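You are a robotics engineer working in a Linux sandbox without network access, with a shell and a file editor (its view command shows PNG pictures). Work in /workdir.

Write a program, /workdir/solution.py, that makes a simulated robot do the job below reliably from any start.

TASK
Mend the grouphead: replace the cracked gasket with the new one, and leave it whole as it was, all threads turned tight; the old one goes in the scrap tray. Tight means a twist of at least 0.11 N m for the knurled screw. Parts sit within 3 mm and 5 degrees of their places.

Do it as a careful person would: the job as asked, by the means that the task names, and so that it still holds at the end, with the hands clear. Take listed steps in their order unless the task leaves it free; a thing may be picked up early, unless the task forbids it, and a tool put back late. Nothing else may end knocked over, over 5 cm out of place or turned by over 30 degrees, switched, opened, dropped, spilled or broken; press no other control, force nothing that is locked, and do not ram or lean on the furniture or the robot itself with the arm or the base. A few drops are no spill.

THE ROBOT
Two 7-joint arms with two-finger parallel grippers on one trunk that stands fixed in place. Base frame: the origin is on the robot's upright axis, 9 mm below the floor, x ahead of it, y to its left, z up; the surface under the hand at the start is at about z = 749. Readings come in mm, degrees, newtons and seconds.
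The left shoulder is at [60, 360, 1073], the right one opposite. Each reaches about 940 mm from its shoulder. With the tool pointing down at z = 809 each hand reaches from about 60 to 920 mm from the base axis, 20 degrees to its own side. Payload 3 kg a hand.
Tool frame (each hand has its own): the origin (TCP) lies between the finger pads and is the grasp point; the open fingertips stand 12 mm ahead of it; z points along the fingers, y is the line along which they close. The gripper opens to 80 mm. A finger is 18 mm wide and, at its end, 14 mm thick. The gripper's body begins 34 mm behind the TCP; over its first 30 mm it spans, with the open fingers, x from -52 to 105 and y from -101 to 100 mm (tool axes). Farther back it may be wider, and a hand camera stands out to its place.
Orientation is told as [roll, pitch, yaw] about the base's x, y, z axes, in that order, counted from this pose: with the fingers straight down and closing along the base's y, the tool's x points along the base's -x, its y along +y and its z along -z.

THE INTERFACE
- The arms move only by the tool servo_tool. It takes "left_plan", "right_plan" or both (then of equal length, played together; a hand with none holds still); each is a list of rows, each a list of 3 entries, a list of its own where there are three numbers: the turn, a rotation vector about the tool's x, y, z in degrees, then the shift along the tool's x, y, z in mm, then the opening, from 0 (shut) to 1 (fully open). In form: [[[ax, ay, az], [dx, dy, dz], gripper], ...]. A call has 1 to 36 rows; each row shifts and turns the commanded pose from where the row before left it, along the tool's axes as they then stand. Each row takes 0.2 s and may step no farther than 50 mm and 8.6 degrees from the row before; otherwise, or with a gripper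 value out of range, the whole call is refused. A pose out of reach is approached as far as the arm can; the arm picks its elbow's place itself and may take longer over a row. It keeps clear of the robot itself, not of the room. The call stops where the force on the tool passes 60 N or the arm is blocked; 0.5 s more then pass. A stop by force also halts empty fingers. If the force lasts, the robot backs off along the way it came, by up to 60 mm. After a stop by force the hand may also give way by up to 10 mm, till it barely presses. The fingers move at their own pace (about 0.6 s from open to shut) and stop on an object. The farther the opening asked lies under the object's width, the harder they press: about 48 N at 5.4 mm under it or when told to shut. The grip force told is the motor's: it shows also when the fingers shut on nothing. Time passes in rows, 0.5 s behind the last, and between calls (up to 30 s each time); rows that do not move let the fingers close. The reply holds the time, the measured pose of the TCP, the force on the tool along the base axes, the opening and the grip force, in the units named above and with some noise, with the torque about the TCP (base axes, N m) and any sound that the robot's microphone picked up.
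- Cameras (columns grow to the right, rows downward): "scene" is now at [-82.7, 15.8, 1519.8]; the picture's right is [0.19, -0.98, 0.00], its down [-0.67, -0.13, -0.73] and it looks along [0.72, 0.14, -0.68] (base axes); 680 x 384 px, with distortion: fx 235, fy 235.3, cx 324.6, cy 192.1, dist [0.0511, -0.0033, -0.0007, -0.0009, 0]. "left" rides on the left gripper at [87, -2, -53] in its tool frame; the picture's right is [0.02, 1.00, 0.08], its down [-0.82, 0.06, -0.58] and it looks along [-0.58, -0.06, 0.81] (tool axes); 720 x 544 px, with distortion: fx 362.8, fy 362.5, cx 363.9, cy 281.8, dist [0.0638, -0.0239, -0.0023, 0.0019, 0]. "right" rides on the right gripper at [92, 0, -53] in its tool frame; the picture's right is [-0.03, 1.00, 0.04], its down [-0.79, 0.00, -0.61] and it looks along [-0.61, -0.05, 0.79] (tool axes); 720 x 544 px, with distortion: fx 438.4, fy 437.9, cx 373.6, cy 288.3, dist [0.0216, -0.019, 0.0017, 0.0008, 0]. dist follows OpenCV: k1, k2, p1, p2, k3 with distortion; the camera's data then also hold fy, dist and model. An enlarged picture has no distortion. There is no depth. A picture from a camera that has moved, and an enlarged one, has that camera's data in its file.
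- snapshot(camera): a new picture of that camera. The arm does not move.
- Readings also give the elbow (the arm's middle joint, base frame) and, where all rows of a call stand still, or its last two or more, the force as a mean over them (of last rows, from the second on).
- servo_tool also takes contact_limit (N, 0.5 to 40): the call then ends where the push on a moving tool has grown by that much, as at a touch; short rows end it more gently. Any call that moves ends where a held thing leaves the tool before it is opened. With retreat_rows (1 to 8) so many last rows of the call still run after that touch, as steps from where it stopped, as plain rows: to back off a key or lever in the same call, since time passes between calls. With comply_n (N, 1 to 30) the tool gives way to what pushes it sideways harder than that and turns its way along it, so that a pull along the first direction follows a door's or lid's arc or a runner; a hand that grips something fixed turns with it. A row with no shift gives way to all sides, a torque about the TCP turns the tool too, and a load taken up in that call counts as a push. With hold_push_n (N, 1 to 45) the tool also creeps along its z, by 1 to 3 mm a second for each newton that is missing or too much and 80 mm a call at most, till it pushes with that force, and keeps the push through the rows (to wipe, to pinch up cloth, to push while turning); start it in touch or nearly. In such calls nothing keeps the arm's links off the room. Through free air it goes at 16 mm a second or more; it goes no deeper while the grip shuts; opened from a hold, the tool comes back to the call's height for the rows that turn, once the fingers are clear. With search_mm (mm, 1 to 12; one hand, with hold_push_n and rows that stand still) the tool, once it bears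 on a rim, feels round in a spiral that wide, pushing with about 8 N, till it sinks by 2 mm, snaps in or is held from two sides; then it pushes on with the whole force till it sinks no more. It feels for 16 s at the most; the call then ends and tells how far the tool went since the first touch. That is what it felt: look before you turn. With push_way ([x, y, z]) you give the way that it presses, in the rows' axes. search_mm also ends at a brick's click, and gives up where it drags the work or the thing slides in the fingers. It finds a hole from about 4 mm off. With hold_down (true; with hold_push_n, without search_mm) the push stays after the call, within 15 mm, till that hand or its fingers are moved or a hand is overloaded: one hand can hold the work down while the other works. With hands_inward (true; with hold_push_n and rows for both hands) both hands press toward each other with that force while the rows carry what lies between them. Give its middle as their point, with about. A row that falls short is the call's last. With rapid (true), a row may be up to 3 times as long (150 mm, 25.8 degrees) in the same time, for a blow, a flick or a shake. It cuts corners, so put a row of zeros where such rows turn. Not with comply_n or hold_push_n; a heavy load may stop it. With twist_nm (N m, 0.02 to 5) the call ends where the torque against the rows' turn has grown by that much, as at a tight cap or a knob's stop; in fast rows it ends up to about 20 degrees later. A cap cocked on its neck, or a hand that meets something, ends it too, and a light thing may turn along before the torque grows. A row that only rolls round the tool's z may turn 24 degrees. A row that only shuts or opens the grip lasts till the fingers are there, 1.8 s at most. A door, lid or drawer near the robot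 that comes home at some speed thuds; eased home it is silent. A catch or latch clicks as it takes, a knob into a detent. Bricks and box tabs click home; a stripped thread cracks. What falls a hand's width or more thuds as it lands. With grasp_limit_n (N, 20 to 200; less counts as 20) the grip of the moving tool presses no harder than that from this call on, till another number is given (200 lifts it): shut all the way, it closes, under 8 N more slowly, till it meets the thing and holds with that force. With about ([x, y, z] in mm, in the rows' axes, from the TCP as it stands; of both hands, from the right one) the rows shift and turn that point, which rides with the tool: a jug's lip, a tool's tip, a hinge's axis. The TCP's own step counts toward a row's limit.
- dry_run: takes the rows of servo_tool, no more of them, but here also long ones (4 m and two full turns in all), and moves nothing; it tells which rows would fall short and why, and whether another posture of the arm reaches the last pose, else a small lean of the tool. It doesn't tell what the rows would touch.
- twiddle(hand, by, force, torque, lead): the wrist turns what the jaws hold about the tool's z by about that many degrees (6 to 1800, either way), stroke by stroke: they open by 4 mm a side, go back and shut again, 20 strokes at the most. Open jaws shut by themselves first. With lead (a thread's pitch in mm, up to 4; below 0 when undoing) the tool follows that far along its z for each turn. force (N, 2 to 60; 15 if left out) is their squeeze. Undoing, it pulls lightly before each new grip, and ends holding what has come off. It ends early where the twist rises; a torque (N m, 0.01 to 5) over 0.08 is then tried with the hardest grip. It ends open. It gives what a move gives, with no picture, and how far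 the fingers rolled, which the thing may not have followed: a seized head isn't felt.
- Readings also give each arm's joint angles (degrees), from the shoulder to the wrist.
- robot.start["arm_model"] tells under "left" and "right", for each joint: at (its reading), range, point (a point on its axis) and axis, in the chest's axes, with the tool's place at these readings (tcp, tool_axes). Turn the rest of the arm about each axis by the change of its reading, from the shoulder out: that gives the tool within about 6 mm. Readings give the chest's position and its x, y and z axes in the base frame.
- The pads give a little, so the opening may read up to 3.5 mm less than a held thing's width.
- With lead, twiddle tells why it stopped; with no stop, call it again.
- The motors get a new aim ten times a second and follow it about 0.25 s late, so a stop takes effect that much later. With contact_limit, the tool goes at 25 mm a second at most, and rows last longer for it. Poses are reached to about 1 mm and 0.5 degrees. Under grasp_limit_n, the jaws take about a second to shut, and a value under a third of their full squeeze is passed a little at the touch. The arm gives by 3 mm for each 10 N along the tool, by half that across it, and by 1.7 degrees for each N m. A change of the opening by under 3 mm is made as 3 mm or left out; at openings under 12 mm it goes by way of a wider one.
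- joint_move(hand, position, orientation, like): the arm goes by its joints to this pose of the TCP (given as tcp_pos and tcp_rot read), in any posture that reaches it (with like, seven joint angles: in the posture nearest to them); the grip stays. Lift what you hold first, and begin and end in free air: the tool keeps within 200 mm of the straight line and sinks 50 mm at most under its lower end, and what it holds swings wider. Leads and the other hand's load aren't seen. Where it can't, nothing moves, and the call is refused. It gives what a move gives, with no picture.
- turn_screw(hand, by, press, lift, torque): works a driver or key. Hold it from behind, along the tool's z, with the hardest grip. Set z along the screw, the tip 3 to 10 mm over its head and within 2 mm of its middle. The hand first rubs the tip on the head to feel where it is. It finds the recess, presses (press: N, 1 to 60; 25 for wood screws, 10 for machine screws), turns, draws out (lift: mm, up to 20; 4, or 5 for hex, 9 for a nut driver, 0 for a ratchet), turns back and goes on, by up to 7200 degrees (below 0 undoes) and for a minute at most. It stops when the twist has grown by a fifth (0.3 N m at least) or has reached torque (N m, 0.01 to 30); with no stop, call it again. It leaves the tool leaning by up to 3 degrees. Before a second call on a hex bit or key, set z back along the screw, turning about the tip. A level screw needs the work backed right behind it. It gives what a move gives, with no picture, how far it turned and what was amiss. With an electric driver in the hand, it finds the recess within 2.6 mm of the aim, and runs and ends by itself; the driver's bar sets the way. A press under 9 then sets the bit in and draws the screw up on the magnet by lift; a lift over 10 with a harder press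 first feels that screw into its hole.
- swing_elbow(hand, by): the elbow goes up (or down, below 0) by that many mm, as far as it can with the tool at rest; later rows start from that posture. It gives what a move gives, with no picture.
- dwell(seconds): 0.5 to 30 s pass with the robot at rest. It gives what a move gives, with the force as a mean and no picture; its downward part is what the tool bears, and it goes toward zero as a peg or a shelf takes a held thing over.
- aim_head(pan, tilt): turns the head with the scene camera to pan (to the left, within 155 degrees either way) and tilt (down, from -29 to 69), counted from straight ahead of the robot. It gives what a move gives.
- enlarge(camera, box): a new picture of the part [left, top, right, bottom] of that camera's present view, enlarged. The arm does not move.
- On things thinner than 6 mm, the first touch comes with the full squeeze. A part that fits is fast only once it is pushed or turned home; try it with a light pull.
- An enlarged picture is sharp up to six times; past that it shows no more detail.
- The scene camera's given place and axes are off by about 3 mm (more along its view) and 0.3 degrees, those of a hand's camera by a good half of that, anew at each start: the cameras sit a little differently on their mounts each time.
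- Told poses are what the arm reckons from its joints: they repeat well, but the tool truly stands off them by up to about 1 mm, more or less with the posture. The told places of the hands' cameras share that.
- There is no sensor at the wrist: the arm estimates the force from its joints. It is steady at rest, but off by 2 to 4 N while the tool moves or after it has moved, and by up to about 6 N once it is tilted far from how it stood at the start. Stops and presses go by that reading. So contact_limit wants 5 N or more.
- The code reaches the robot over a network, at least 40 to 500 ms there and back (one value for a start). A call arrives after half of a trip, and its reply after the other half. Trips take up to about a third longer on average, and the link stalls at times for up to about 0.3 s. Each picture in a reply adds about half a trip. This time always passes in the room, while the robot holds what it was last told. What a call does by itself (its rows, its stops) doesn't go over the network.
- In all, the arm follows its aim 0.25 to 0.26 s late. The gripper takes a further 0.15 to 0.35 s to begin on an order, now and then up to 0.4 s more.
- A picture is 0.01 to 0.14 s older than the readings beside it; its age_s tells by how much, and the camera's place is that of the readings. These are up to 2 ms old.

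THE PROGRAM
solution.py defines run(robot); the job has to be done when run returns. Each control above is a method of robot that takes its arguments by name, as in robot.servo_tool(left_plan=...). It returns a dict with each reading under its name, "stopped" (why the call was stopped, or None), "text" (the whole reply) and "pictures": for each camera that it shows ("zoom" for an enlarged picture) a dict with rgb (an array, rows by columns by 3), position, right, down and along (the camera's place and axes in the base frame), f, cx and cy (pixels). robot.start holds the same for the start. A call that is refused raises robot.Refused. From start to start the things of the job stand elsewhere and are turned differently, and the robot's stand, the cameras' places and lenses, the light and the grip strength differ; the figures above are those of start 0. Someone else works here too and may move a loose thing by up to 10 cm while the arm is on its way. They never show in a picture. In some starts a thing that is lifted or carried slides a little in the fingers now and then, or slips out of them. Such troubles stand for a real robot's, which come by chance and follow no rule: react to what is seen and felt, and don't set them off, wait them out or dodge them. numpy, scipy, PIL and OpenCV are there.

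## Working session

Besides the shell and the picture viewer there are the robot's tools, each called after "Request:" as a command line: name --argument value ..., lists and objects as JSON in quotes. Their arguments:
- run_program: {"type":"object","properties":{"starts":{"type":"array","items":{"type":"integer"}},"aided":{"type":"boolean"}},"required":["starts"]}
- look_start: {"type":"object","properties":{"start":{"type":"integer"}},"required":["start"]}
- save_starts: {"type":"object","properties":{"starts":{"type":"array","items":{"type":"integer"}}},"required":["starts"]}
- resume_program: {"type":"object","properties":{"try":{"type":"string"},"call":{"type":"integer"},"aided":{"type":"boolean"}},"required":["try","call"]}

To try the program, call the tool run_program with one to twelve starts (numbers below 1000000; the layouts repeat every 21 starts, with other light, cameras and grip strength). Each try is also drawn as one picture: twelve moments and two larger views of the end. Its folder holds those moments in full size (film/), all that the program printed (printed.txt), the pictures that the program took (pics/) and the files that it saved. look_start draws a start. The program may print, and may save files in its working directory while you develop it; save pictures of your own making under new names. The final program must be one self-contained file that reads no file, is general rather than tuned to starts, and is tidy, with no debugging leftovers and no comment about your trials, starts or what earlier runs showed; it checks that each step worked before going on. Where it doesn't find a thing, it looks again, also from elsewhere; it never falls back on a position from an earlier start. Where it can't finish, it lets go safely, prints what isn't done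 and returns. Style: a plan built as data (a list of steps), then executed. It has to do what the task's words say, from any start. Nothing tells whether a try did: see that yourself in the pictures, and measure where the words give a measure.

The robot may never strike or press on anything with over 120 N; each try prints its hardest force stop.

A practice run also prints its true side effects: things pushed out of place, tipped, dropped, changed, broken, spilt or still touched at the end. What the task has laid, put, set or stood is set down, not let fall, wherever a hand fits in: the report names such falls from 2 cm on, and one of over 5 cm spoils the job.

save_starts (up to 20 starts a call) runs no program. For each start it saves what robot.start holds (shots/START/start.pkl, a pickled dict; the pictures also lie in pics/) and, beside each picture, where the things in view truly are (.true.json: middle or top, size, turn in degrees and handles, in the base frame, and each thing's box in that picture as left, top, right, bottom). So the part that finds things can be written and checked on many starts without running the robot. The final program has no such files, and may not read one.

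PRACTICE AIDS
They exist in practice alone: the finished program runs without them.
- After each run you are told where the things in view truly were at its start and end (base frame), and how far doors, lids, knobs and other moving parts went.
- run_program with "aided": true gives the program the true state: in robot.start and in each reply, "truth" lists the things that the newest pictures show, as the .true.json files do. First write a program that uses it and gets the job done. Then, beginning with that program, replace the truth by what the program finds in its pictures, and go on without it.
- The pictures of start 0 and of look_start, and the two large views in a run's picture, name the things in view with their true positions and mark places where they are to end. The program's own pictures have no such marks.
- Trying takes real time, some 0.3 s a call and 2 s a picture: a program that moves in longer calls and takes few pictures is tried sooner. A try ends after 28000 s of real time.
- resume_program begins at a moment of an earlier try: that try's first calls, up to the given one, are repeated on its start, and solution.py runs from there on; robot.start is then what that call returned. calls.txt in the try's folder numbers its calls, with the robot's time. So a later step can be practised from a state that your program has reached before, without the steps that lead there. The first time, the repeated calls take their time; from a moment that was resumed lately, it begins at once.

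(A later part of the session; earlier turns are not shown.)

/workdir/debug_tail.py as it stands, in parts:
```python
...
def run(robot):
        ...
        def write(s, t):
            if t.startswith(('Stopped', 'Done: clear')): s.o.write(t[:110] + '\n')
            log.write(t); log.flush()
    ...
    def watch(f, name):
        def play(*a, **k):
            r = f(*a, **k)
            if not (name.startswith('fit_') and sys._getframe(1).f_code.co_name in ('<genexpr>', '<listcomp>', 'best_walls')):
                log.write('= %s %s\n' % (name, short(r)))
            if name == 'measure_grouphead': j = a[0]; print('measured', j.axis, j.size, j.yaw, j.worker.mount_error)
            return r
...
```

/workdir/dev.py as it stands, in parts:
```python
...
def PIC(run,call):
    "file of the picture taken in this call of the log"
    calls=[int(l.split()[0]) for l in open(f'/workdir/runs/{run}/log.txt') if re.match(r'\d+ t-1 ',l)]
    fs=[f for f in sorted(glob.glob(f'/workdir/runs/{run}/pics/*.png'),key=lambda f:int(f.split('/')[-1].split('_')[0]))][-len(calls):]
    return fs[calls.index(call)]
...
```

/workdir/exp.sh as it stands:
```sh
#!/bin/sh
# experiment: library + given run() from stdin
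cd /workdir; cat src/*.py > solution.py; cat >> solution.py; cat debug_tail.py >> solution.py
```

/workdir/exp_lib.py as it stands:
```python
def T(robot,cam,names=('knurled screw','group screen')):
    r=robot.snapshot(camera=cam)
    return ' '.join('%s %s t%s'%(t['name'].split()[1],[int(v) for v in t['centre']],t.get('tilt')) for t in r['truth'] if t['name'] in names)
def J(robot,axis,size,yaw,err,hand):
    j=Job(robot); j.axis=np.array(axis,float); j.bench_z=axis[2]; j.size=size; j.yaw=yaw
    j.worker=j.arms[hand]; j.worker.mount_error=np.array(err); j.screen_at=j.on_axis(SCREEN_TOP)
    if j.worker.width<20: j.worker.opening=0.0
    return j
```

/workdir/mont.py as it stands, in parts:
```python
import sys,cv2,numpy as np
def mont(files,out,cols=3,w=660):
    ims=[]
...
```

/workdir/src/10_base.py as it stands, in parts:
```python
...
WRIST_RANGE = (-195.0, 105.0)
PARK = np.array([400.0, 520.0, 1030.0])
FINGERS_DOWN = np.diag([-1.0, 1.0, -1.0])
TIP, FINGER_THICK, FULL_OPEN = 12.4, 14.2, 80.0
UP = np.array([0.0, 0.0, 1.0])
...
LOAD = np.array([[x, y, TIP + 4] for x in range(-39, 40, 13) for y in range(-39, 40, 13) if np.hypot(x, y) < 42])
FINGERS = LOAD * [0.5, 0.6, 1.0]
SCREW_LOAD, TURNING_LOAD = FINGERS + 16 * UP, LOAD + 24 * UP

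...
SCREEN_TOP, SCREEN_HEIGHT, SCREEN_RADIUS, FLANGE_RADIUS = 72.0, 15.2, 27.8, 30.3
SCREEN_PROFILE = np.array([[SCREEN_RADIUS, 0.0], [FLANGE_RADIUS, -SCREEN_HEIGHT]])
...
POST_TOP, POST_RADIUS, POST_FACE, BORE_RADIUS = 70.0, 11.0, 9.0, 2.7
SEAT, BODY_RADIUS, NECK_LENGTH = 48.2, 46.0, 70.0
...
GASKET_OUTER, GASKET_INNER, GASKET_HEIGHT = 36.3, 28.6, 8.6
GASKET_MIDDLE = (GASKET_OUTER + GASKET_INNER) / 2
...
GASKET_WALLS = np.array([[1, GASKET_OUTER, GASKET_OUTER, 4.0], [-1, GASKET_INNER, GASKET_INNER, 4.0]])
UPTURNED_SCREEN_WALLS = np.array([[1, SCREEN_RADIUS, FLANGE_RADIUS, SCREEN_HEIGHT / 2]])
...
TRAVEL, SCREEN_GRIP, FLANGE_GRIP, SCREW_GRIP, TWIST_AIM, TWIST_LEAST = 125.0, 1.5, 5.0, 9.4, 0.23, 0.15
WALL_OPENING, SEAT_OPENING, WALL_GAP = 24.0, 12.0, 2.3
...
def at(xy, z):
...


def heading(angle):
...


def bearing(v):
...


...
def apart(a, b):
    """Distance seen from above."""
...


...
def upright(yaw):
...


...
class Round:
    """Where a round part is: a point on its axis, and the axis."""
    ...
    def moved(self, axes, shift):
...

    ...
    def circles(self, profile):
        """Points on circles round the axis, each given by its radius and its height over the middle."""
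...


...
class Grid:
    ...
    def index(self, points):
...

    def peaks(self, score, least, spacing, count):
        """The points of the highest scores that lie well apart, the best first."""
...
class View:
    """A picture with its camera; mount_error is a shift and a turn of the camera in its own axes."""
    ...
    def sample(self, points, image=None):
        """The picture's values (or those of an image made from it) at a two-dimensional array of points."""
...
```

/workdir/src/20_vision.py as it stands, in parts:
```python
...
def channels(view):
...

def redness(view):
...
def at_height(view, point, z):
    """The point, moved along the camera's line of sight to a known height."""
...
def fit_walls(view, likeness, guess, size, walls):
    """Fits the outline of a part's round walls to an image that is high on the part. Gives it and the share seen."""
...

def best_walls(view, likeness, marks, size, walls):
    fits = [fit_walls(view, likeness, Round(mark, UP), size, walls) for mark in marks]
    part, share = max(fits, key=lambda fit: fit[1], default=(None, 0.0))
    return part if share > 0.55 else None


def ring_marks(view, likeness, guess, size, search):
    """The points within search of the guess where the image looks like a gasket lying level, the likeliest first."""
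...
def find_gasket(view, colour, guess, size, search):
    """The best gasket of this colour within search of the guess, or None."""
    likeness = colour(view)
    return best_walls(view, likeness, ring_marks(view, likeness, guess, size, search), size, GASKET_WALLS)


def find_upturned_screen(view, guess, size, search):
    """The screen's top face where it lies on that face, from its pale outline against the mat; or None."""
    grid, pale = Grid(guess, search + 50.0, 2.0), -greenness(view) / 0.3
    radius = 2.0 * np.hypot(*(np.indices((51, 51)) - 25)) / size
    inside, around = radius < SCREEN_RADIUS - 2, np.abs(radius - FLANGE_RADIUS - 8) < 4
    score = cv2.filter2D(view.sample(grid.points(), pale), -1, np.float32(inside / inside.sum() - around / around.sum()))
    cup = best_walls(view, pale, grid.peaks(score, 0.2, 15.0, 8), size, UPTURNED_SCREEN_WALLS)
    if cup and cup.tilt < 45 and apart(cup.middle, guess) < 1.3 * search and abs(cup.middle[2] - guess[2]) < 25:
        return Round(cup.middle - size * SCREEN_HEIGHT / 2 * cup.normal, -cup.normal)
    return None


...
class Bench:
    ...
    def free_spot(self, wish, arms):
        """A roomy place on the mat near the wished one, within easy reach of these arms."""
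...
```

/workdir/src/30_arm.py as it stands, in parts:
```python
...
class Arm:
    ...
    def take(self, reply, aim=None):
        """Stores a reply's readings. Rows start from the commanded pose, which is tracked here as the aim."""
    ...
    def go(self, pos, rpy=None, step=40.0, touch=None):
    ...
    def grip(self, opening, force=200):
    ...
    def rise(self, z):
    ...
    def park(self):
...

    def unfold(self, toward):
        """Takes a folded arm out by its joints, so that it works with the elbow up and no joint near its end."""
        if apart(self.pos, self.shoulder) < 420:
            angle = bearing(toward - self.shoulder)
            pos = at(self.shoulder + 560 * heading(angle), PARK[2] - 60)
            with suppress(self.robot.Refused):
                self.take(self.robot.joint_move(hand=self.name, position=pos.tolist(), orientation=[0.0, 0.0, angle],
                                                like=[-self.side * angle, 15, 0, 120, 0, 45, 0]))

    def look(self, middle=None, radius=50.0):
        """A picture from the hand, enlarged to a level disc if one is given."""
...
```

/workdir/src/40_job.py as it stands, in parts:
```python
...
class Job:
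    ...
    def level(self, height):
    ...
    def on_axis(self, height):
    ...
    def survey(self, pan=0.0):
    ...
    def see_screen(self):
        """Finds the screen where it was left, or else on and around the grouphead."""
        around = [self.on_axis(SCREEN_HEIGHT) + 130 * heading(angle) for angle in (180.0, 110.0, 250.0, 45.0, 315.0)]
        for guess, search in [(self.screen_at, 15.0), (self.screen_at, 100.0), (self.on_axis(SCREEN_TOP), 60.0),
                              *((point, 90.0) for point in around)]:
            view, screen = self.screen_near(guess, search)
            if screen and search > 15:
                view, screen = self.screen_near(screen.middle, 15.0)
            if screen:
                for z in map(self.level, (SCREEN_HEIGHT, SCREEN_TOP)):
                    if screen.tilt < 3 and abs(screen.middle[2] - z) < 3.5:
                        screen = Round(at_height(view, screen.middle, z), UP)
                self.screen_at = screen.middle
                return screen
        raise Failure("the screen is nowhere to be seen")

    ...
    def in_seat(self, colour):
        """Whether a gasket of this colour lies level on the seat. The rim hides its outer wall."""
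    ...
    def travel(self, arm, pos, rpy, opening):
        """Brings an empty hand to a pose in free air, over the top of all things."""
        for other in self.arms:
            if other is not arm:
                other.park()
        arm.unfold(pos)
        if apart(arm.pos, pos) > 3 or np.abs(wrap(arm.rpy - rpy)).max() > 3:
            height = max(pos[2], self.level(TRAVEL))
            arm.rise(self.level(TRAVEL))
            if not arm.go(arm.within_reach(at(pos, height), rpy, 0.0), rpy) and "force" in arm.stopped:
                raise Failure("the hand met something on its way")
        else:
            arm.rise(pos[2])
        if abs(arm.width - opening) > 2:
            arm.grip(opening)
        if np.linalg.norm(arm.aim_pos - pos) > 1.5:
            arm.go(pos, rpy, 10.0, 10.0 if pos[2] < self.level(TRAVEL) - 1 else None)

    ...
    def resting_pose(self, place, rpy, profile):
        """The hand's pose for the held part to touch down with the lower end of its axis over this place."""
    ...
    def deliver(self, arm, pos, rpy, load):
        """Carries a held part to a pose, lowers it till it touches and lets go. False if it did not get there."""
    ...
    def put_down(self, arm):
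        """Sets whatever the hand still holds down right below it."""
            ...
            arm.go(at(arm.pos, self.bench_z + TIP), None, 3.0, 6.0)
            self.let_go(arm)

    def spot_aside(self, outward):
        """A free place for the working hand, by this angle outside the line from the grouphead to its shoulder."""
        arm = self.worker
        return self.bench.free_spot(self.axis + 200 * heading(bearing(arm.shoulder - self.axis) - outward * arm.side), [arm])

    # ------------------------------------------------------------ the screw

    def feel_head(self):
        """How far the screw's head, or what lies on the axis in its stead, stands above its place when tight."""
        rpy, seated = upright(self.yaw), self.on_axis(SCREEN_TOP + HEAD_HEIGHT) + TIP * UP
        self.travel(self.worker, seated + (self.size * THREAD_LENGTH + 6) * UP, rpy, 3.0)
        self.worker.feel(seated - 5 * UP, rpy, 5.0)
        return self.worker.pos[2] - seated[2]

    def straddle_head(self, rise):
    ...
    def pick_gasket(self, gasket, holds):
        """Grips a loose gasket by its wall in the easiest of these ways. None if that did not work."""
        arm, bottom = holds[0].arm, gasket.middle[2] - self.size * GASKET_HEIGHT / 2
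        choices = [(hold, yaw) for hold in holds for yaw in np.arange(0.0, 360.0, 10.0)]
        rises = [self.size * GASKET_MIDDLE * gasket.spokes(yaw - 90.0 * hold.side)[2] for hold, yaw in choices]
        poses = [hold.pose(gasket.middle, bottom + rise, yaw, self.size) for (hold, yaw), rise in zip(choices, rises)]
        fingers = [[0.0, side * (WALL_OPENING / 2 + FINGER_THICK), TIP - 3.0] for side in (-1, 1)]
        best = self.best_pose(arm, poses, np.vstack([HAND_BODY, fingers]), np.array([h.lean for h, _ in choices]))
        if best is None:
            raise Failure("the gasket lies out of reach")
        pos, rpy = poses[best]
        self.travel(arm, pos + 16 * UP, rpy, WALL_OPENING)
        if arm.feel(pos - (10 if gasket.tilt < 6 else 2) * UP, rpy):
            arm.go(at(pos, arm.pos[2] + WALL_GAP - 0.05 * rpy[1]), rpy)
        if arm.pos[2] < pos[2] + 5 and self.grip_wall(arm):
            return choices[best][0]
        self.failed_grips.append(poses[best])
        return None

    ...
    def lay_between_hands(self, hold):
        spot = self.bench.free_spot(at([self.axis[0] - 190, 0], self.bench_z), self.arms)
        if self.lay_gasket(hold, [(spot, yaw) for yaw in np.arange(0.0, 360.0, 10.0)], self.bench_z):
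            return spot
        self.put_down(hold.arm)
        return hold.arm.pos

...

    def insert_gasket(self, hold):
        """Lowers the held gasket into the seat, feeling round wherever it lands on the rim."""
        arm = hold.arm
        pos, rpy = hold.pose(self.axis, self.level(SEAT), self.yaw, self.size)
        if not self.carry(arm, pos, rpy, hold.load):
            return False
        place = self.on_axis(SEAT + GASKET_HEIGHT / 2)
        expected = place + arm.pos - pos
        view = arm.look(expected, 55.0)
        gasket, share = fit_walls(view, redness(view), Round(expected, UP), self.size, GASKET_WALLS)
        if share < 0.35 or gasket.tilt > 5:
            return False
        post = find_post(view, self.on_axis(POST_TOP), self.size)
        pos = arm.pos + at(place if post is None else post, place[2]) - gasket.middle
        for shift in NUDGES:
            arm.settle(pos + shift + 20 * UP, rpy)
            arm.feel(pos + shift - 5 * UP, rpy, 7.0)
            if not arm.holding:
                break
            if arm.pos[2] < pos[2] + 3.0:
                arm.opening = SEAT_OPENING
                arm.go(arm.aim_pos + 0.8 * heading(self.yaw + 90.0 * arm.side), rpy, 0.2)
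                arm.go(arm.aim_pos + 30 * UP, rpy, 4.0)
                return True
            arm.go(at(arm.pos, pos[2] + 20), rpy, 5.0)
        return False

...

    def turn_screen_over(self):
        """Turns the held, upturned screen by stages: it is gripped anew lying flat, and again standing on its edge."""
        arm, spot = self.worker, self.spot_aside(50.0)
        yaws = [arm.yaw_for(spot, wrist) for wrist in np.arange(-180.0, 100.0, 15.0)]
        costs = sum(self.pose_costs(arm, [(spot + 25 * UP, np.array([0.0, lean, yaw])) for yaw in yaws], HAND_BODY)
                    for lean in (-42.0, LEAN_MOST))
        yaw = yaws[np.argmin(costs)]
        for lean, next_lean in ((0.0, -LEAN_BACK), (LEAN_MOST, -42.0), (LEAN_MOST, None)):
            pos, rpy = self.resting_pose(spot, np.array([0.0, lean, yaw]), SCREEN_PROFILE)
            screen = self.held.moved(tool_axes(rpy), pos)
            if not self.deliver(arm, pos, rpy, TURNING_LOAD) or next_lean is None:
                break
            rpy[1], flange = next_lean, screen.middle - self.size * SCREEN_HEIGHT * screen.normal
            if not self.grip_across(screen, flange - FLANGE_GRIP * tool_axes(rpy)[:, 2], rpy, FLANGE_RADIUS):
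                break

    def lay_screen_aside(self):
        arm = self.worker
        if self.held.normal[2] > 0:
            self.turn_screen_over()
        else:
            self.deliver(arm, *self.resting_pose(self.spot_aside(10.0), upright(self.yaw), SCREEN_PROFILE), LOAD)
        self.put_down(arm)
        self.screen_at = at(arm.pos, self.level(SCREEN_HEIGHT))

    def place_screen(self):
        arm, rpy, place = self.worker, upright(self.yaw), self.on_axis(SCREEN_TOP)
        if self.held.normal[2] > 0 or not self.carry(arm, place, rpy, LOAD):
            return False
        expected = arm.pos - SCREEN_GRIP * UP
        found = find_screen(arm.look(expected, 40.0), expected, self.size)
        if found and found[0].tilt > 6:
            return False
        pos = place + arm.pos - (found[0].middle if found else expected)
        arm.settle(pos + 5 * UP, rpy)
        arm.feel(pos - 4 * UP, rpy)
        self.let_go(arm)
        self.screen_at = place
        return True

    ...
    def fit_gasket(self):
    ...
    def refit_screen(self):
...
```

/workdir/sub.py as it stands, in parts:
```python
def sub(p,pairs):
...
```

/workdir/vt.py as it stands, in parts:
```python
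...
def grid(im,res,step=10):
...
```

View /workdir/m.png

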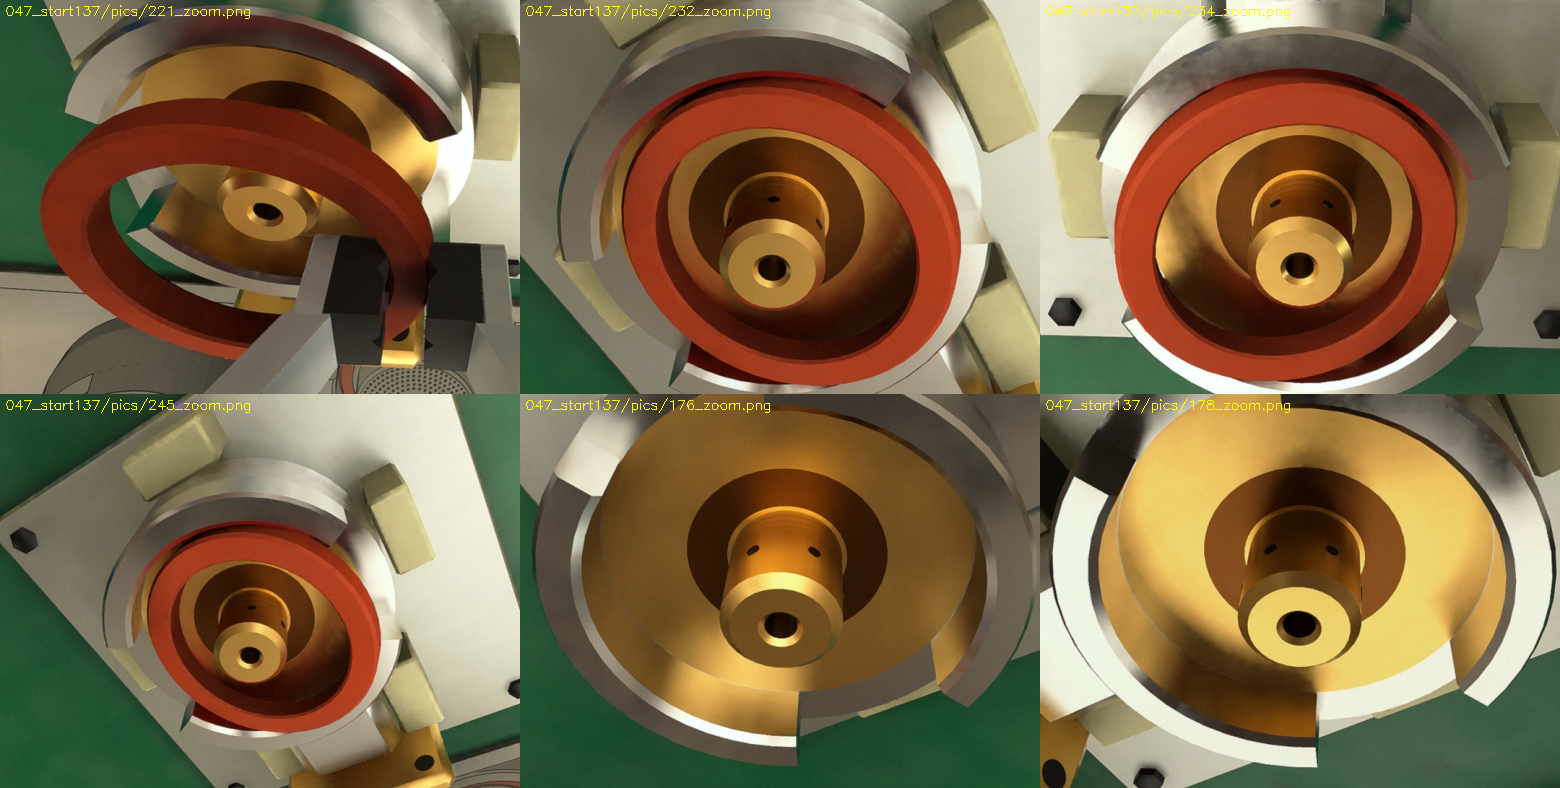

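```bash
cd /workdir; sed -n 195,204p runs/047_start137/calls.txt | cut -c1-250; (cat exp_lib.py; cat <<'E'
def run(robot):
    j=J(robot,[783.5,129.24,742.09],1.00993,14.5,[-2.48,-0.47,1.61,0.08,0.08,0.05],0); a=j.worker
    def show(t):
        r=robot.snapshot(camera='left')
        g=[x for x in r['truth'] if x['name']=='new gasket']
        a.look(j.on_axis(SEAT),55.)
        print('Stopped',t,a.pos,a.width,[(x['centre'],x.get('tilt')) for x in g])
    show('touch')
    rpy=upright(j.yaw)
    a.opening=SEAT_OPENING
    a.go(a.aim_pos+0.8*heading(j.yaw+90),rpy,0.2); show('open')
    for k in range(4):
        a.go(a.aim_pos+4*UP,rpy,4.0); show('up')
E
) | ./exp.sh
```

```text
195 521.1 s servo_tool
196 523.4 s servo_tool
197 523.6 s enlarge
198 525.2 s servo_tool
199 526.1 s servo_tool
200 527.0 s servo_tool
201 531.3 s servo_tool
202 533.1 s servo_tool
203 535.6 s servo_tool
204 536.7 s servo_tool
```

Request:
resume_program --try "047_start137" --call 201 --aided true

```text
start 137: the program ran to its end; ended at 546 s after 21 calls; force stops 0; side effects: the hand isn't clear of bg gasket; picture: runs/048_start137/film.png
truly, at the start (base frame, mm): new gasket middle [802.0, -117.0, 747.0], turned 68.0 degrees; group screen middle [784.0, 128.0, 807.0], turned -75.0 degrees; knurled screw middle [784.0, 128.0, 816.0], turned -75.0 degrees; cracked gasket middle [784.0, 128.0, 795.0], turned -75.0 degrees; scrap tray top [725.0, 356.0, 747.0], turned -74.0 degrees; screw holder middle [682.0, -42.0, 750.0], turned -64.0 degrees; scrap tray middle [725.0, 356.0, 757.0], turned -74.0 degrees; returned grouphead middle [810.0, 135.0, 782.0], turned -75.0 degrees
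truly, at the end (base frame, mm): new gasket middle [784.0, 130.0, 803.0], turned 65.0 degrees; group screen middle [617.0, 179.0, 750.0], turned -75.0 degrees; cracked gasket middle [729.0, 354.0, 751.0], turned -29.0 degrees; returned grouphead middle [809.0, 135.0, 782.0], turned -75.0 degrees; scrap tray middle [725.0, 356.0, 757.0], turned -74.0 degrees; screw holder middle [682.0, -42.0, 750.0], turned -64.0 degrees; leaflet middle [1042.0, 86.0, 881.0], turned -77.0 degrees
Stopped
Stopped
Stopped
Stopped
Stopped
Stopped
```

```bash
cd /workdir && cut -c1-200 runs/048_start137/log.txt | grep -v 'enlarge\|snapshot'; python3 mont.py m.png 3 520 runs/048_start137/pics/*zoom.png
```

```text
1 t532 J>__init__>__init__ dwell 
3 t534 J>__init__>__init__ dwell 
Stopped touch [776.  160.2 805.3] 7.8 [([784.0, 128.0, 796.0], 1)]
7 t537 go  l [775.5, 160.8, 806.0] [-0.2, 0.1, 14.4] w11.6 F[0.7, 0.8, 1.7] M-0.12 e1189  
Stopped open [775.5 160.8 806. ] 11.6 [([783.0, 127.0, 796.0], 1)]
10 t539 go  l [775.0, 160.7, 808.8] [0.0, 0.1, 14.4] w11.9 F[1.8, 0.1, -0.9] M-0.10 e1191  
Stopped up [775.  160.7 808.8] 11.9 [([783.0, 128.0, 797.0], 3)]
13 t541 go  l [775.5, 160.8, 813.4] [-0.1, 0.0, 14.4] w11.9 F[2.8, 0.9, -0.9] M-0.21 e1193  
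Stopped up [775.5 160.8 813.4] 11.9 [([783.0, 128.0, 800.0], 7)]
16 t543 go  l [774.5, 160.7, 816.2] [0.0, 0.0, 14.4] w11.9 F[3.5, 0.9, -1.1] M-0.18 e1195  
Stopped up [774.5 160.7 816.2] 11.9 [([784.0, 129.0, 803.0], 7)]
19 t545 go  l [774.8, 161.6, 820.5] [0.0, 0.0, 14.4] w11.9 F[1.3, 0.9, -1.2] M-0.16 e1198  
Stopped up [774.8 161.6 820.5] 11.9 [([784.0, 130.0, 803.0], 12)]
```

View /workdir/m.png

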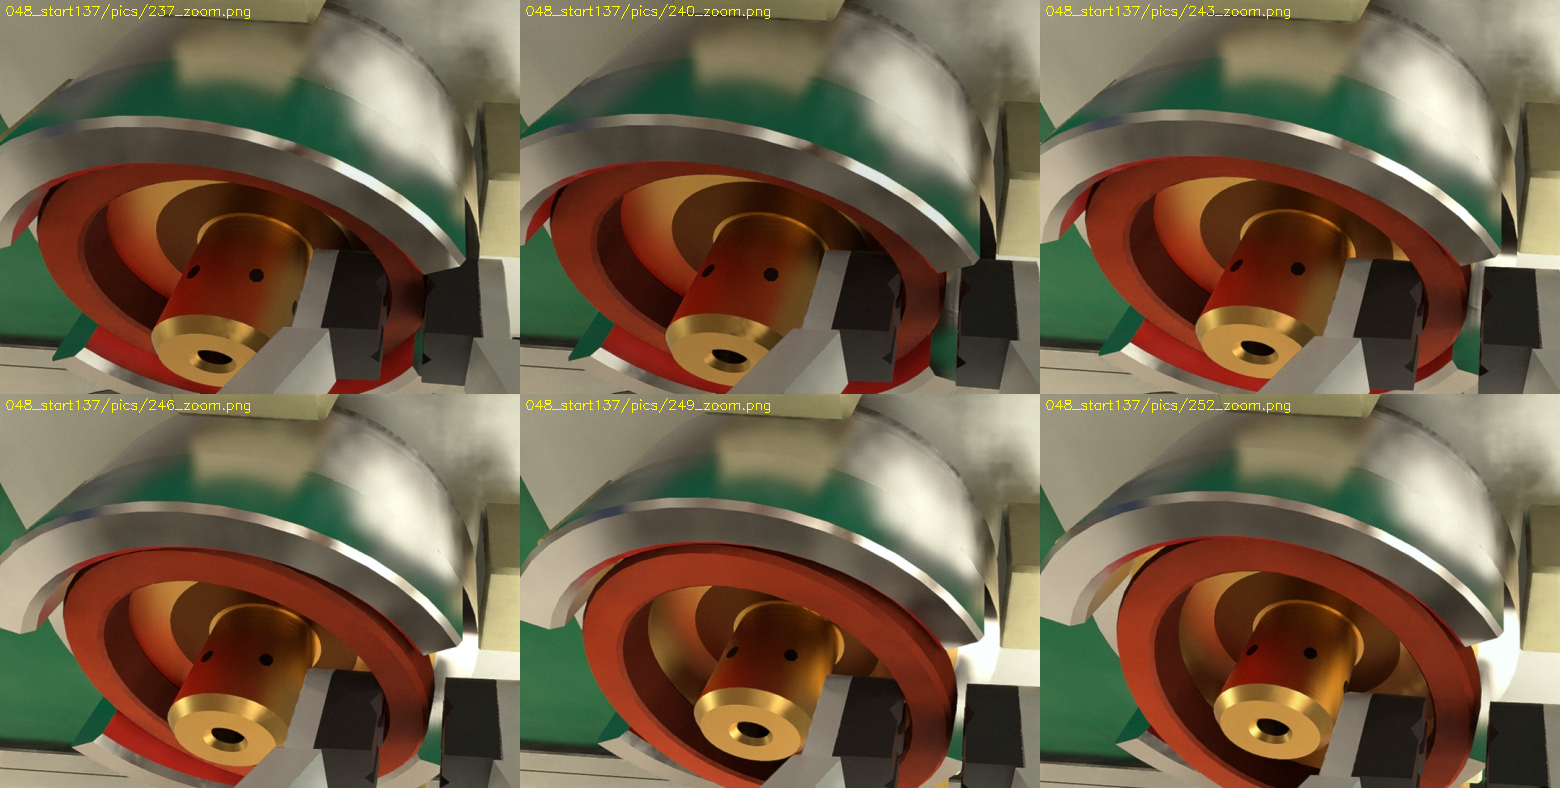

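```bash
cd /workdir && cat sub.py dev.py && cat > /tmp/e.py <<'E'
import sys; sys.path.insert(0,'/workdir')
from sub import sub
sub('src/20_vision.py',[
('''def best_walls(view, likeness, marks, size, walls):
    fits = [fit_walls(view, likeness, Round(mark, UP), size, walls) for mark in marks]
    part, share = max(fits, key=lambda fit: fit[1], default=(None, 0.0))
    return part if share > 0.55 else None
''','''def parts_at(view, likeness, marks, size, walls):
    """The parts with these walls that show near the marks, the clearest first."""
    fits = [fit_walls(view, likeness, Round(mark, UP), size, walls) for mark in marks]
    return [part for part, share in sorted(fits, key=lambda fit: -fit[1]) if share > 0.55]
'''),
('''    return best_walls(view, likeness, ring_marks(view, likeness, guess, size, search), size, GASKET_WALLS)
''','''    for gasket in parts_at(view, likeness, ring_marks(view, likeness, guess, size, search), size, GASKET_WALLS):
        top = gasket.circles(size * np.array([[GASKET_MIDDLE, GASKET_HEIGHT / 2]]))
        if (np.median(view.sample(top[None], redness(view))) > 0.6) == (colour is redness):
            return gasket
    return None
'''),
('''    cup = best_walls(view, pale, grid.peaks(score, 0.2, 15.0, 8), size, UPTURNED_SCREEN_WALLS)
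    if cup and cup.tilt < 45 and apart(cup.middle, guess) < 1.3 * search and abs(cup.middle[2] - guess[2]) < 25:
        return Round(cup.middle - size * SCREEN_HEIGHT / 2 * cup.normal, -cup.normal)
    return None
''','''    for cup in parts_at(view, pale, grid.peaks(score, 0.2, 15.0, 8), size, UPTURNED_SCREEN_WALLS):
        if cup.tilt < 45 and apart(cup.middle, guess) < 1.3 * search and abs(cup.middle[2] - guess[2]) < 25:
            return Round(cup.middle - size * SCREEN_HEIGHT / 2 * cup.normal, -cup.normal)
    return None
'''),
])
E
python3 /tmp/e.py; cat > t_red.py <<'E'
from dev import *
import glob,re,sys
for d in sorted(glob.glob('runs/04[347]_*')):
    run=d[5:]; L=open(d+'/log.txt').read().split('\n'); last=None; out=[]
    size=float(re.search(r'measured \[.*?\] ([\d.]+)','\n'.join(L))[1])
    for l in L:
        if re.match(r'\d+ t',l) and ('enlarge' in l or 'snapshot' in l): last=l
        m=re.match(r'= find_gasket R\(\[(.*?)\]',l)
        if m:
            v=View(PIC(run,int(last.split()[0]))); g=Round(np.array(m[1].split(),float),UP)
            top=g.circles(size*np.array([[GASKET_MIDDLE,GASKET_HEIGHT/2]]))
            r,gg,b=channels(v)
            out.append('%s%.2f'%('R' if 'fit_gasket' in last else 'k',np.median(v.sample(top[None],(r-2*gg+b)/(r+gg+b+30)/0.3))))
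    print(run,' '.join(out[:12]))
E
python3 t_red.py
```

```text
def sub(p,pairs):
    t=open(p).read()
    for a,b in pairs:
        assert t.count(a)==1,(p,a,t.count(a))
        t=t.replace(a,b)
    open(p,'w').write(t)
import glob,json,cv2,numpy as np
for f in sorted(glob.glob('/workdir/src/*.py')): exec(compile(open(f).read(),f,'exec'))
from mont import mont
def L(f,err=np.zeros(6)):
    p=json.load(open(f.replace('.png','.json'))); p['rgb']=cv2.imread(f)[:,:,::-1].copy(); return View(p,err)
def Z(run): return sorted(glob.glob(f'/workdir/runs/{run}/pics/*zoom.png'))
DS=[2,5,6,8,9,10,11,12,13,14,17]
def TR(s): return json.load(open(f'/workdir/runs/019_start{s}/truth.json'))
import re
def PIC(run,call):
    "file of the picture taken in this call of the log"
    calls=[int(l.split()[0]) for l in open(f'/workdir/runs/{run}/log.txt') if re.match(r'\d+ t-1 ',l)]
    fs=[f for f in sorted(glob.glob(f'/workdir/runs/{run}/pics/*.png'),key=lambda f:int(f.split('/')[-1].split('_')[0]))][-len(calls):]
    return fs[calls.index(call)]
def MEAS(run):
    l=[l for l in open(f'/workdir/runs/{run}/log.txt') if l.startswith('measured')][0]
    v=[float(x) for x in re.findall(r'-?\d+\.?\d*(?:e-?\d+)?',l)]
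    return np.array(v[:3]),v[3],v[4],np.array(v[5:11])
np.set_printoptions(precision=2,suppress=True,linewidth=200)Traceback (most recent call last):
  File "/workdir/t_red.py", line 10, in <module>
    v=View(PIC(run,int(last.split()[0]))); g=Round(np.array(m[1].split(),float),UP)
  File "/workdir/src/10_base.py", line 178, in __init__
    self.rgb = np.asarray(picture["rgb"])
                          ~~~~~~~^^^^^^^
TypeError: string indices must be integers, not 'str'
```

```bash
cd /workdir && sed -i "s/v=View(PIC(run,int(last.split()\[0\])))/v=dev.L(PIC(run,int(last.split()[0])))/; s/^import glob,re,sys/import glob,re,sys,dev/" t_red.py && python3 t_red.py
```

```text
043_start126 k-0.05 R1.27 R1.43 R1.07 R1.44
043_start128 k0.10 k0.15 k0.23 R1.50 R1.31
043_start131 k0.18 R1.03 R1.07 R1.17 R1.12
043_start132 k0.17 k0.05 k0.17 R1.16 R1.15
043_start134 k0.05 k0.34 k0.23 R1.24 R1.51 R1.27 R1.54
043_start135 k0.08 k0.09 k0.07 R1.33 R1.23 R1.34 R1.23
043_start136 k0.21 k0.21 k0.21 R1.33 R1.24 R1.26 R1.20
043_start140 k0.19 R1.43 R1.65 R1.57 R1.70
044_start127 k0.28 R1.44 R1.30 R1.58 R1.49
044_start129 k0.19 R1.78 R1.65 R1.71 R1.68
044_start130 k0.06 k0.20 k0.06 R1.00 R1.08
044_start133 k0.09 R1.18 R1.06 R1.22 R1.06
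044_start137 k0.01 R0.99 R0.94 R1.06 R0.87 R1.06 R0.87 R1.06 R0.87 R1.06 R0.88 R1.05
044_start138 k0.13 k0.18 k0.13 R1.05 R1.40
044_start139 k0.06 R1.38 R1.33 R1.46 R1.36 R1.46 R1.36
044_start141 k-0.03 k0.33 k0.09 R1.13 R1.46 R1.13 R1.47 R1.08 R1.39
044_start142 
044_start149 k0.03 k-0.03 k0.03 R0.92 R1.30
047_start137 k0.02 R1.00 R0.93 R1.06 R0.89 R1.09 R0.90 R1.09 R0.90 R0.01 R-0.05 R0.01
047_start142 k0.11 k-0.07 k0.12 R1.74 R1.71
047_start143 k-0.06 R0.99 R0.85 R0.78 R0.82
047_start144 k0.09 R1.59 R1.24 R1.36 R1.21
047_start145 k0.07 R1.24 R1.18 R1.23 R1.19
047_start146 k0.20 R1.20 R1.59 R1.43 R1.70
```

```bash
cd /workdir && cat > /tmp/e.py <<'E'
import sys,re; sys.path.insert(0,'/workdir')
from sub import sub
sub('src/20_vision.py',[('redness(view))) > 0.6)','redness(view))) > 0.5)')])
sub('src/10_base.py',[
('SCREW_LOAD, TURNING_LOAD = FINGERS + 16 * UP, LOAD + 24 * UP','SCREW_LOAD = FINGERS + 16 * UP'),
('PARK = np.array([400.0, 520.0, 1030.0])','PARK, MEETING = np.array([400.0, 520.0, 1030.0]), np.array([540.0, 0.0, 980.0])'),
])
sub('src/30_arm.py',[
('''    def unfold(self, toward):
        """Takes a folded arm out by its joints, so that it works with the elbow up and no joint near its end."""
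        if apart(self.pos, self.shoulder) < 420:
            angle = bearing(toward - self.shoulder)
            pos = at(self.shoulder + 560 * heading(angle), PARK[2] - 60)
            with suppress(self.robot.Refused):
                self.take(self.robot.joint_move(hand=self.name, position=pos.tolist(), orientation=[0.0, 0.0, angle],
                                                like=[-self.side * angle, 15, 0, 120, 0, 45, 0]))
''','''    def swing(self, pos, rpy, **options):
        self.take(self.robot.joint_move(hand=self.name, position=pos.tolist(), orientation=rpy, **options))

    def unfold(self, toward):
        """Takes the arm out by its joints, so that it works with the elbow up and no joint near its end."""
        angle = bearing(toward - self.shoulder)
        with suppress(self.robot.Refused):
            self.swing(at(self.shoulder + 560 * heading(angle), PARK[2] - 60), [0.0, 0.0, angle],
                       like=[-self.side * angle, 15, 0, 120, 0, 45, 0])
''')])
t=open('src/40_job.py').read()
a=t.index('    def turn_screen_over(self):'); b=t.index('    def place_screen(self):')
t=t[:a]+'''    def turn_screen_over(self):
        """Offers the held, upturned screen to the other hand, which takes it by its top. Gives the hand that has it."""
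        giver, taker = sorted(self.arms, key=lambda arm: arm is not self.worker)
        giver.rise(self.level(TRAVEL))
        for arm, gap in ((giver, 0.0), (taker, 110.0)):
            arm.unfold(arm.shoulder + heading(0.0))
            arm.swing(MEETING + [0.0, arm.side * gap, 0.0], [-90.0 * arm.side, 45.0 * arm.side, 0.0])
        screen = self.held.moved(giver.axes, giver.pos)
        taker.grip(FULL_OPEN)
        taker.go(screen.middle + 30 * screen.normal, step=15.0)
        taken = taker.go(screen.middle + SCREEN_GRIP * screen.normal, None, 3.0, 8.0) \\
            and abs(taker.grip(0.0, 28) - 2 * self.size * SCREEN_RADIUS) < 3.8
        holder, other = (taker, giver) if taken else (giver, taker)
        self.held = screen.moved(holder.axes.T, -holder.axes.T @ holder.pos)
        other.grip(FULL_OPEN)
        other.go(other.aim_pos - 110 * other.aim_axes[:, 2], step=12.0)
        other.unfold(other.shoulder + heading(0.0))
        other.park()
        holder.unfold(holder.shoulder + heading(0.0))
        return holder

    def lay_screen_aside(self):
        if self.held.normal[2] > 0:
            arm, spot = self.turn_screen_over(), self.spot_between_hands()
        else:
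            arm, spot = self.worker, self.spot_aside(10.0)
        self.deliver(arm, *self.resting_pose(spot, upright(self.yaw), SCREEN_PROFILE), LOAD)
        self.put_down(arm)
        self.screen_at = at(arm.pos, self.level(SCREEN_HEIGHT))

'''+t[b:]
open('src/40_job.py','w').write(t)
sub('src/40_job.py',[
('''        arm.unfold(pos)
''','''        if apart(arm.pos, arm.shoulder) < 420:
            arm.unfold(pos)
'''),
('''    # ------------------------------------------------------------ the screw
''','''    def spot_between_hands(self):
        return self.bench.free_spot(at([self.axis[0] - 190, 0], self.bench_z), self.arms)

    # ------------------------------------------------------------ the screw
'''),
('''        spot = self.bench.free_spot(at([self.axis[0] - 190, 0], self.bench_z), self.arms)
        if self.lay''','''        spot = self.spot_between_hands()
        if self.lay'''),
('''                for z in map(self.level, (SCREEN_HEIGHT, SCREEN_TOP)):
                    if screen.tilt < 3 and abs(screen.middle[2] - z) < 3.5:
                        screen = Round(at_height(view, screen.middle, z), UP)
''','''                for z in map(self.level, (SCREEN_HEIGHT, SCREEN_TOP)):
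                    if screen.tilt < 3 and abs(screen.middle[2] - z) < 3.5:
                        screen = Round(at_height(view, screen.middle, z), UP)
                if screen.tilt > 171 and screen.middle[2] < self.bench_z + 3.5:
                    screen = Round(at_height(view, screen.middle, self.bench_z), -UP)
'''),
('''                arm.opening = SEAT_OPENING
                arm.go(arm.aim_pos + 0.8 * heading(self.yaw + 90.0 * arm.side), rpy, 0.2)
                arm.go(arm.aim_pos + 30 * UP, rpy, 4.0)
                return True
''','''                self.leave_seat()
                return True
'''),
('''    def insert_gasket(self, hold):
''','''    def leave_seat(self):
        """Lets the gasket go and draws the inner finger up along the post, where it cannot drag the gasket along."""
        arm, rpy = self.worker, upright(self.yaw)
        notch = heading(self.yaw + 90.0 * arm.side)
        arm.opening = SEAT_OPENING
        arm.go(arm.aim_pos + 0.4 * notch, rpy, 0.1)
        arm.opening = SEAT_OPENING + 4
        beside_post = self.axis + (self.size * POST_RADIUS + FINGER_THICK + arm.opening / 2) * notch
        arm.go(at(beside_post, arm.pos[2] + 3), rpy, 0.7)
        arm.go(at(beside_post, arm.pos[2] + 27), rpy, 3.0)

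    def insert_gasket(self, hold):
'''),
('''        fingers = [[0.0, side * (WALL_OPENING / 2 + FINGER_THICK), TIP - 3.0] for side in (-1, 1)]
''','''        opening = SEAT_OPENING + 2 if apart(gasket.middle, self.axis) < 8 else WALL_OPENING
        fingers = [[0.0, side * (opening / 2 + FINGER_THICK), TIP - 3.0] for side in (-1, 1)]
'''),
('self.travel(arm, pos + 16 * UP, rpy, WALL_OPENING)','self.travel(arm, pos + 16 * UP, rpy, opening)'),
])
E
python3 /tmp/e.py; sed -i "s/'best_walls'/'parts_at'/" debug_tail.py; (cat exp_lib.py; cat <<'E'
def run(robot):
    j=J(robot,[783.5,129.24,742.09],1.00993,14.5,[-2.48,-0.47,1.61,0.08,0.08,0.05],0); a=j.worker; a.opening=a.width
    j.screen_at=np.array([616.5,179.6,757.4]); j.screw_at=np.array([595.4,276,756.])
    j.fit_gasket()
E
) | ./exp.sh
```

```text
(no output)
```

Request:
resume_program --try "047_start137" --call 209

```text
start 137: the program ran to its end; ended at 652 s after 58 calls; force stops 0; side effects: none; picture: runs/049_start137/film.png
truly, at the start (base frame, mm): new gasket middle [802.0, -117.0, 747.0], turned 68.0 degrees; group screen middle [784.0, 128.0, 807.0], turned -75.0 degrees; knurled screw middle [784.0, 128.0, 816.0], turned -75.0 degrees; cracked gasket middle [784.0, 128.0, 795.0], turned -75.0 degrees; scrap tray top [725.0, 356.0, 747.0], turned -74.0 degrees; screw holder middle [682.0, -42.0, 750.0], turned -64.0 degrees; scrap tray middle [725.0, 356.0, 757.0], turned -74.0 degrees; returned grouphead middle [810.0, 135.0, 782.0], turned -75.0 degrees
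truly, at the end (base frame, mm): new gasket middle [785.0, 129.0, 795.0], turned 79.0 degrees; group screen middle [617.0, 179.0, 750.0], turned -75.0 degrees; cracked gasket middle [729.0, 354.0, 751.0], turned -29.0 degrees; scrap tray top [725.0, 356.0, 747.0], turned -74.0 degrees; returned grouphead middle [810.0, 135.0, 782.0], turned -75.0 degrees; screw holder middle [682.0, -42.0, 750.0], turned -64.0 degrees; leaflet middle [1042.0, 86.0, 881.0], turned -77.0 degrees; scrap tray middle [725.0, 356.0, 757.0], turned -74.0 degrees
```

```bash
cd /workdir && grep -E 'leave_seat|pick_gasket|in_seat (T|F)' runs/049_start137/log.txt | cut -c1-170; (cat exp_lib.py; cat <<'E'
def run(robot):
    if robot.start['left_width']<10:
        j=J(robot,[783.5,129.24,742.09],1.00993,14.5,[-2.48,-0.47,1.61,0.08,0.08,0.05],0); a=j.worker
        j.leave_seat(); j.in_seat(redness); return
    j=J(robot,[791.3,77.87,742.97],1.01015,7.0,[-0.22,-1.62,2.52,-0.02,-0.26,-0.18],0); a=j.worker; a.opening=a.width; j.screw_at=np.array([613.,320,756.8]); j.screen_at=at(a.pos,j.level(SCREEN_HEIGHT)); j.survey(); j.refit_screen()
E
) | ./exp.sh
```

```text
19 t576 fit_gasket>pick_gasket>travel>go  l [784.3, 162.5, 868.1] [-0.1, 0.2, 0.0] w79.9 F[1.1, 0.6, 0.2] M-0.07 e1212  
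20 t578 fit_gasket>pick_gasket>travel>grip  l [784.2, 162.3, 867.9] [-0.1, 0.2, 0.0] w14.3 F[1.2, 0.6, 0.4] M-0.06 e1212  
21 t580 fit_gasket>pick_gasket>travel>go  l [784.4, 163.2, 837.5] [-0.1, 0.2, 0.0] w14.3 F[1.5, 1.4, 0.1] M0.03 e1198  
22 t584 fit_gasket>pick_gasket>feel>go  l [784.1, 163.2, 819.4] [-0.1, 0.2, 0.0] w14.3 F[0.6, 1.1, -0.6] M-0.05 e1188  
23 t585 fit_gasket>pick_gasket>grip_wall>grip  l [784.1, 163.0, 819.2] [0.0, 0.2, -0.1] w9.5 F[0.0, 1.1, -1.0] M-0.05 e1188  
= pick_gasket H(left -1 0)
41 t615 fit_gasket>pick_gasket>travel>go  l [644.1, 98.0, 868.8] [0.1, -0.2, 0.1] w79.9 F[0.6, 0.5, -0.7] M-0.12 e1303  
42 t617 fit_gasket>pick_gasket>travel>grip  l [643.9, 98.1, 868.8] [0.1, -0.2, 0.0] w23.8 F[0.2, 0.4, -0.6] M-0.09 e1303  
43 t622 fit_gasket>pick_gasket>travel>go  l [643.7, 98.4, 772.6] [0.1, 0.3, 0.0] w23.8 F[1.7, 1.0, 0.0] M0.01 e1254  
44 t626 fit_gasket>pick_gasket>feel>go  l [643.6, 98.3, 754.7] [0.1, 0.3, 0.0] w23.8 F[0.9, -0.1, -0.3] M0.02 e1243 stopped in row 16 (left hand): TOUCH 
45 t626 fit_gasket>pick_gasket>go  l [643.6, 98.3, 756.5] [0.1, -0.2, 0.0] w23.8 F[1.9, 1.2, -0.7] M-0.09 e1244  
46 t629 fit_gasket>pick_gasket>grip_wall>grip  l [644.4, 98.2, 756.4] [0.1, -0.2, 0.0] w8.6 F[3.3, 2.0, -0.8] M0.00 e1244  
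= pick_gasket H(left -1 0)
52 t642 fit_gasket>insert_gasket>leave_seat>go  l [775.4, 160.9, 805.8] [-0.2, 0.3, 14.2] w11.1 F[0.9, 2.3, 3.0] M-0.04 e1189  
53 t644 fit_gasket>insert_gasket>leave_seat>go  l [775.6, 161.2, 808.1] [0.2, 0.2, 14.3] w16.2 F[2.1, 3.8, 1.0] M0.06 e1190  
54 t647 fit_gasket>insert_gasket>leave_seat>go  l [775.6, 160.9, 834.8] [0.3, 0.2, 14.3] w16.5 F[1.4, -1.1, -2.0] M-0.09 e1204  
= in_seat True
```

Request:
resume_program --try "047_start137" --call 201

```text
start 137: the program ran to its end; ended at 546 s after 11 calls; force stops 0; side effects: none; picture: runs/050_start137/film.png
truly, at the start (base frame, mm): new gasket middle [802.0, -117.0, 747.0], turned 68.0 degrees; group screen middle [784.0, 128.0, 807.0], turned -75.0 degrees; knurled screw middle [784.0, 128.0, 816.0], turned -75.0 degrees; cracked gasket middle [784.0, 128.0, 795.0], turned -75.0 degrees; scrap tray top [725.0, 356.0, 747.0], turned -74.0 degrees; screw holder middle [682.0, -42.0, 750.0], turned -64.0 degrees; scrap tray middle [725.0, 356.0, 757.0], turned -74.0 degrees; returned grouphead middle [810.0, 135.0, 782.0], turned -75.0 degrees
truly, at the end (base frame, mm): new gasket middle [783.0, 127.0, 795.0], turned 61.0 degrees; group screen middle [617.0, 179.0, 750.0], turned -75.0 degrees; cracked gasket middle [729.0, 354.0, 751.0], turned -29.0 degrees; scrap tray top [725.0, 356.0, 747.0], turned -74.0 degrees; returned grouphead middle [809.0, 135.0, 782.0], turned -75.0 degrees; screw holder middle [682.0, -42.0, 750.0], turned -64.0 degrees; leaflet middle [1042.0, 86.0, 881.0], turned -77.0 degrees; scrap tray middle [725.0, 356.0, 757.0], turned -74.0 degrees
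```

Request:
resume_program --try "043_start131" --call 245

```text
start 131: the program ran to its end; ended at 790 s after 95 calls; force stops 0; side effects: none; picture: runs/051_start131/film.png
truly, at the start (base frame, mm): new gasket middle [857.0, -161.0, 747.0], turned 165.0 degrees; group screen middle [791.0, 78.0, 808.0], turned -83.0 degrees; knurled screw middle [791.0, 78.0, 816.0], turned -83.0 degrees; cracked gasket middle [791.0, 78.0, 796.0], turned -83.0 degrees; scrap tray top [754.0, 337.0, 747.0], turned -77.0 degrees; scrap tray middle [754.0, 337.0, 756.0], turned -77.0 degrees; screw holder middle [711.0, -117.0, 751.0], turned -62.0 degrees; returned grouphead middle [817.0, 81.0, 783.0], turned -83.0 degrees
truly, at the end (base frame, mm): new gasket middle [791.0, 78.0, 796.0], turned -160.0 degrees; group screen middle [792.0, 77.0, 808.0], turned 42.0 degrees; knurled screw middle [612.0, 320.0, 752.0], turned 41.0 degrees; cracked gasket middle [758.0, 335.0, 751.0], turned -33.0 degrees; returned grouphead middle [818.0, 81.0, 783.0], turned -83.0 degrees; screw holder middle [711.0, -117.0, 751.0], turned -62.0 degrees; scrap tray middle [755.0, 337.0, 756.0], turned -77.0 degrees; leaflet middle [1100.0, -4.0, 865.0], turned -86.0 degrees
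```

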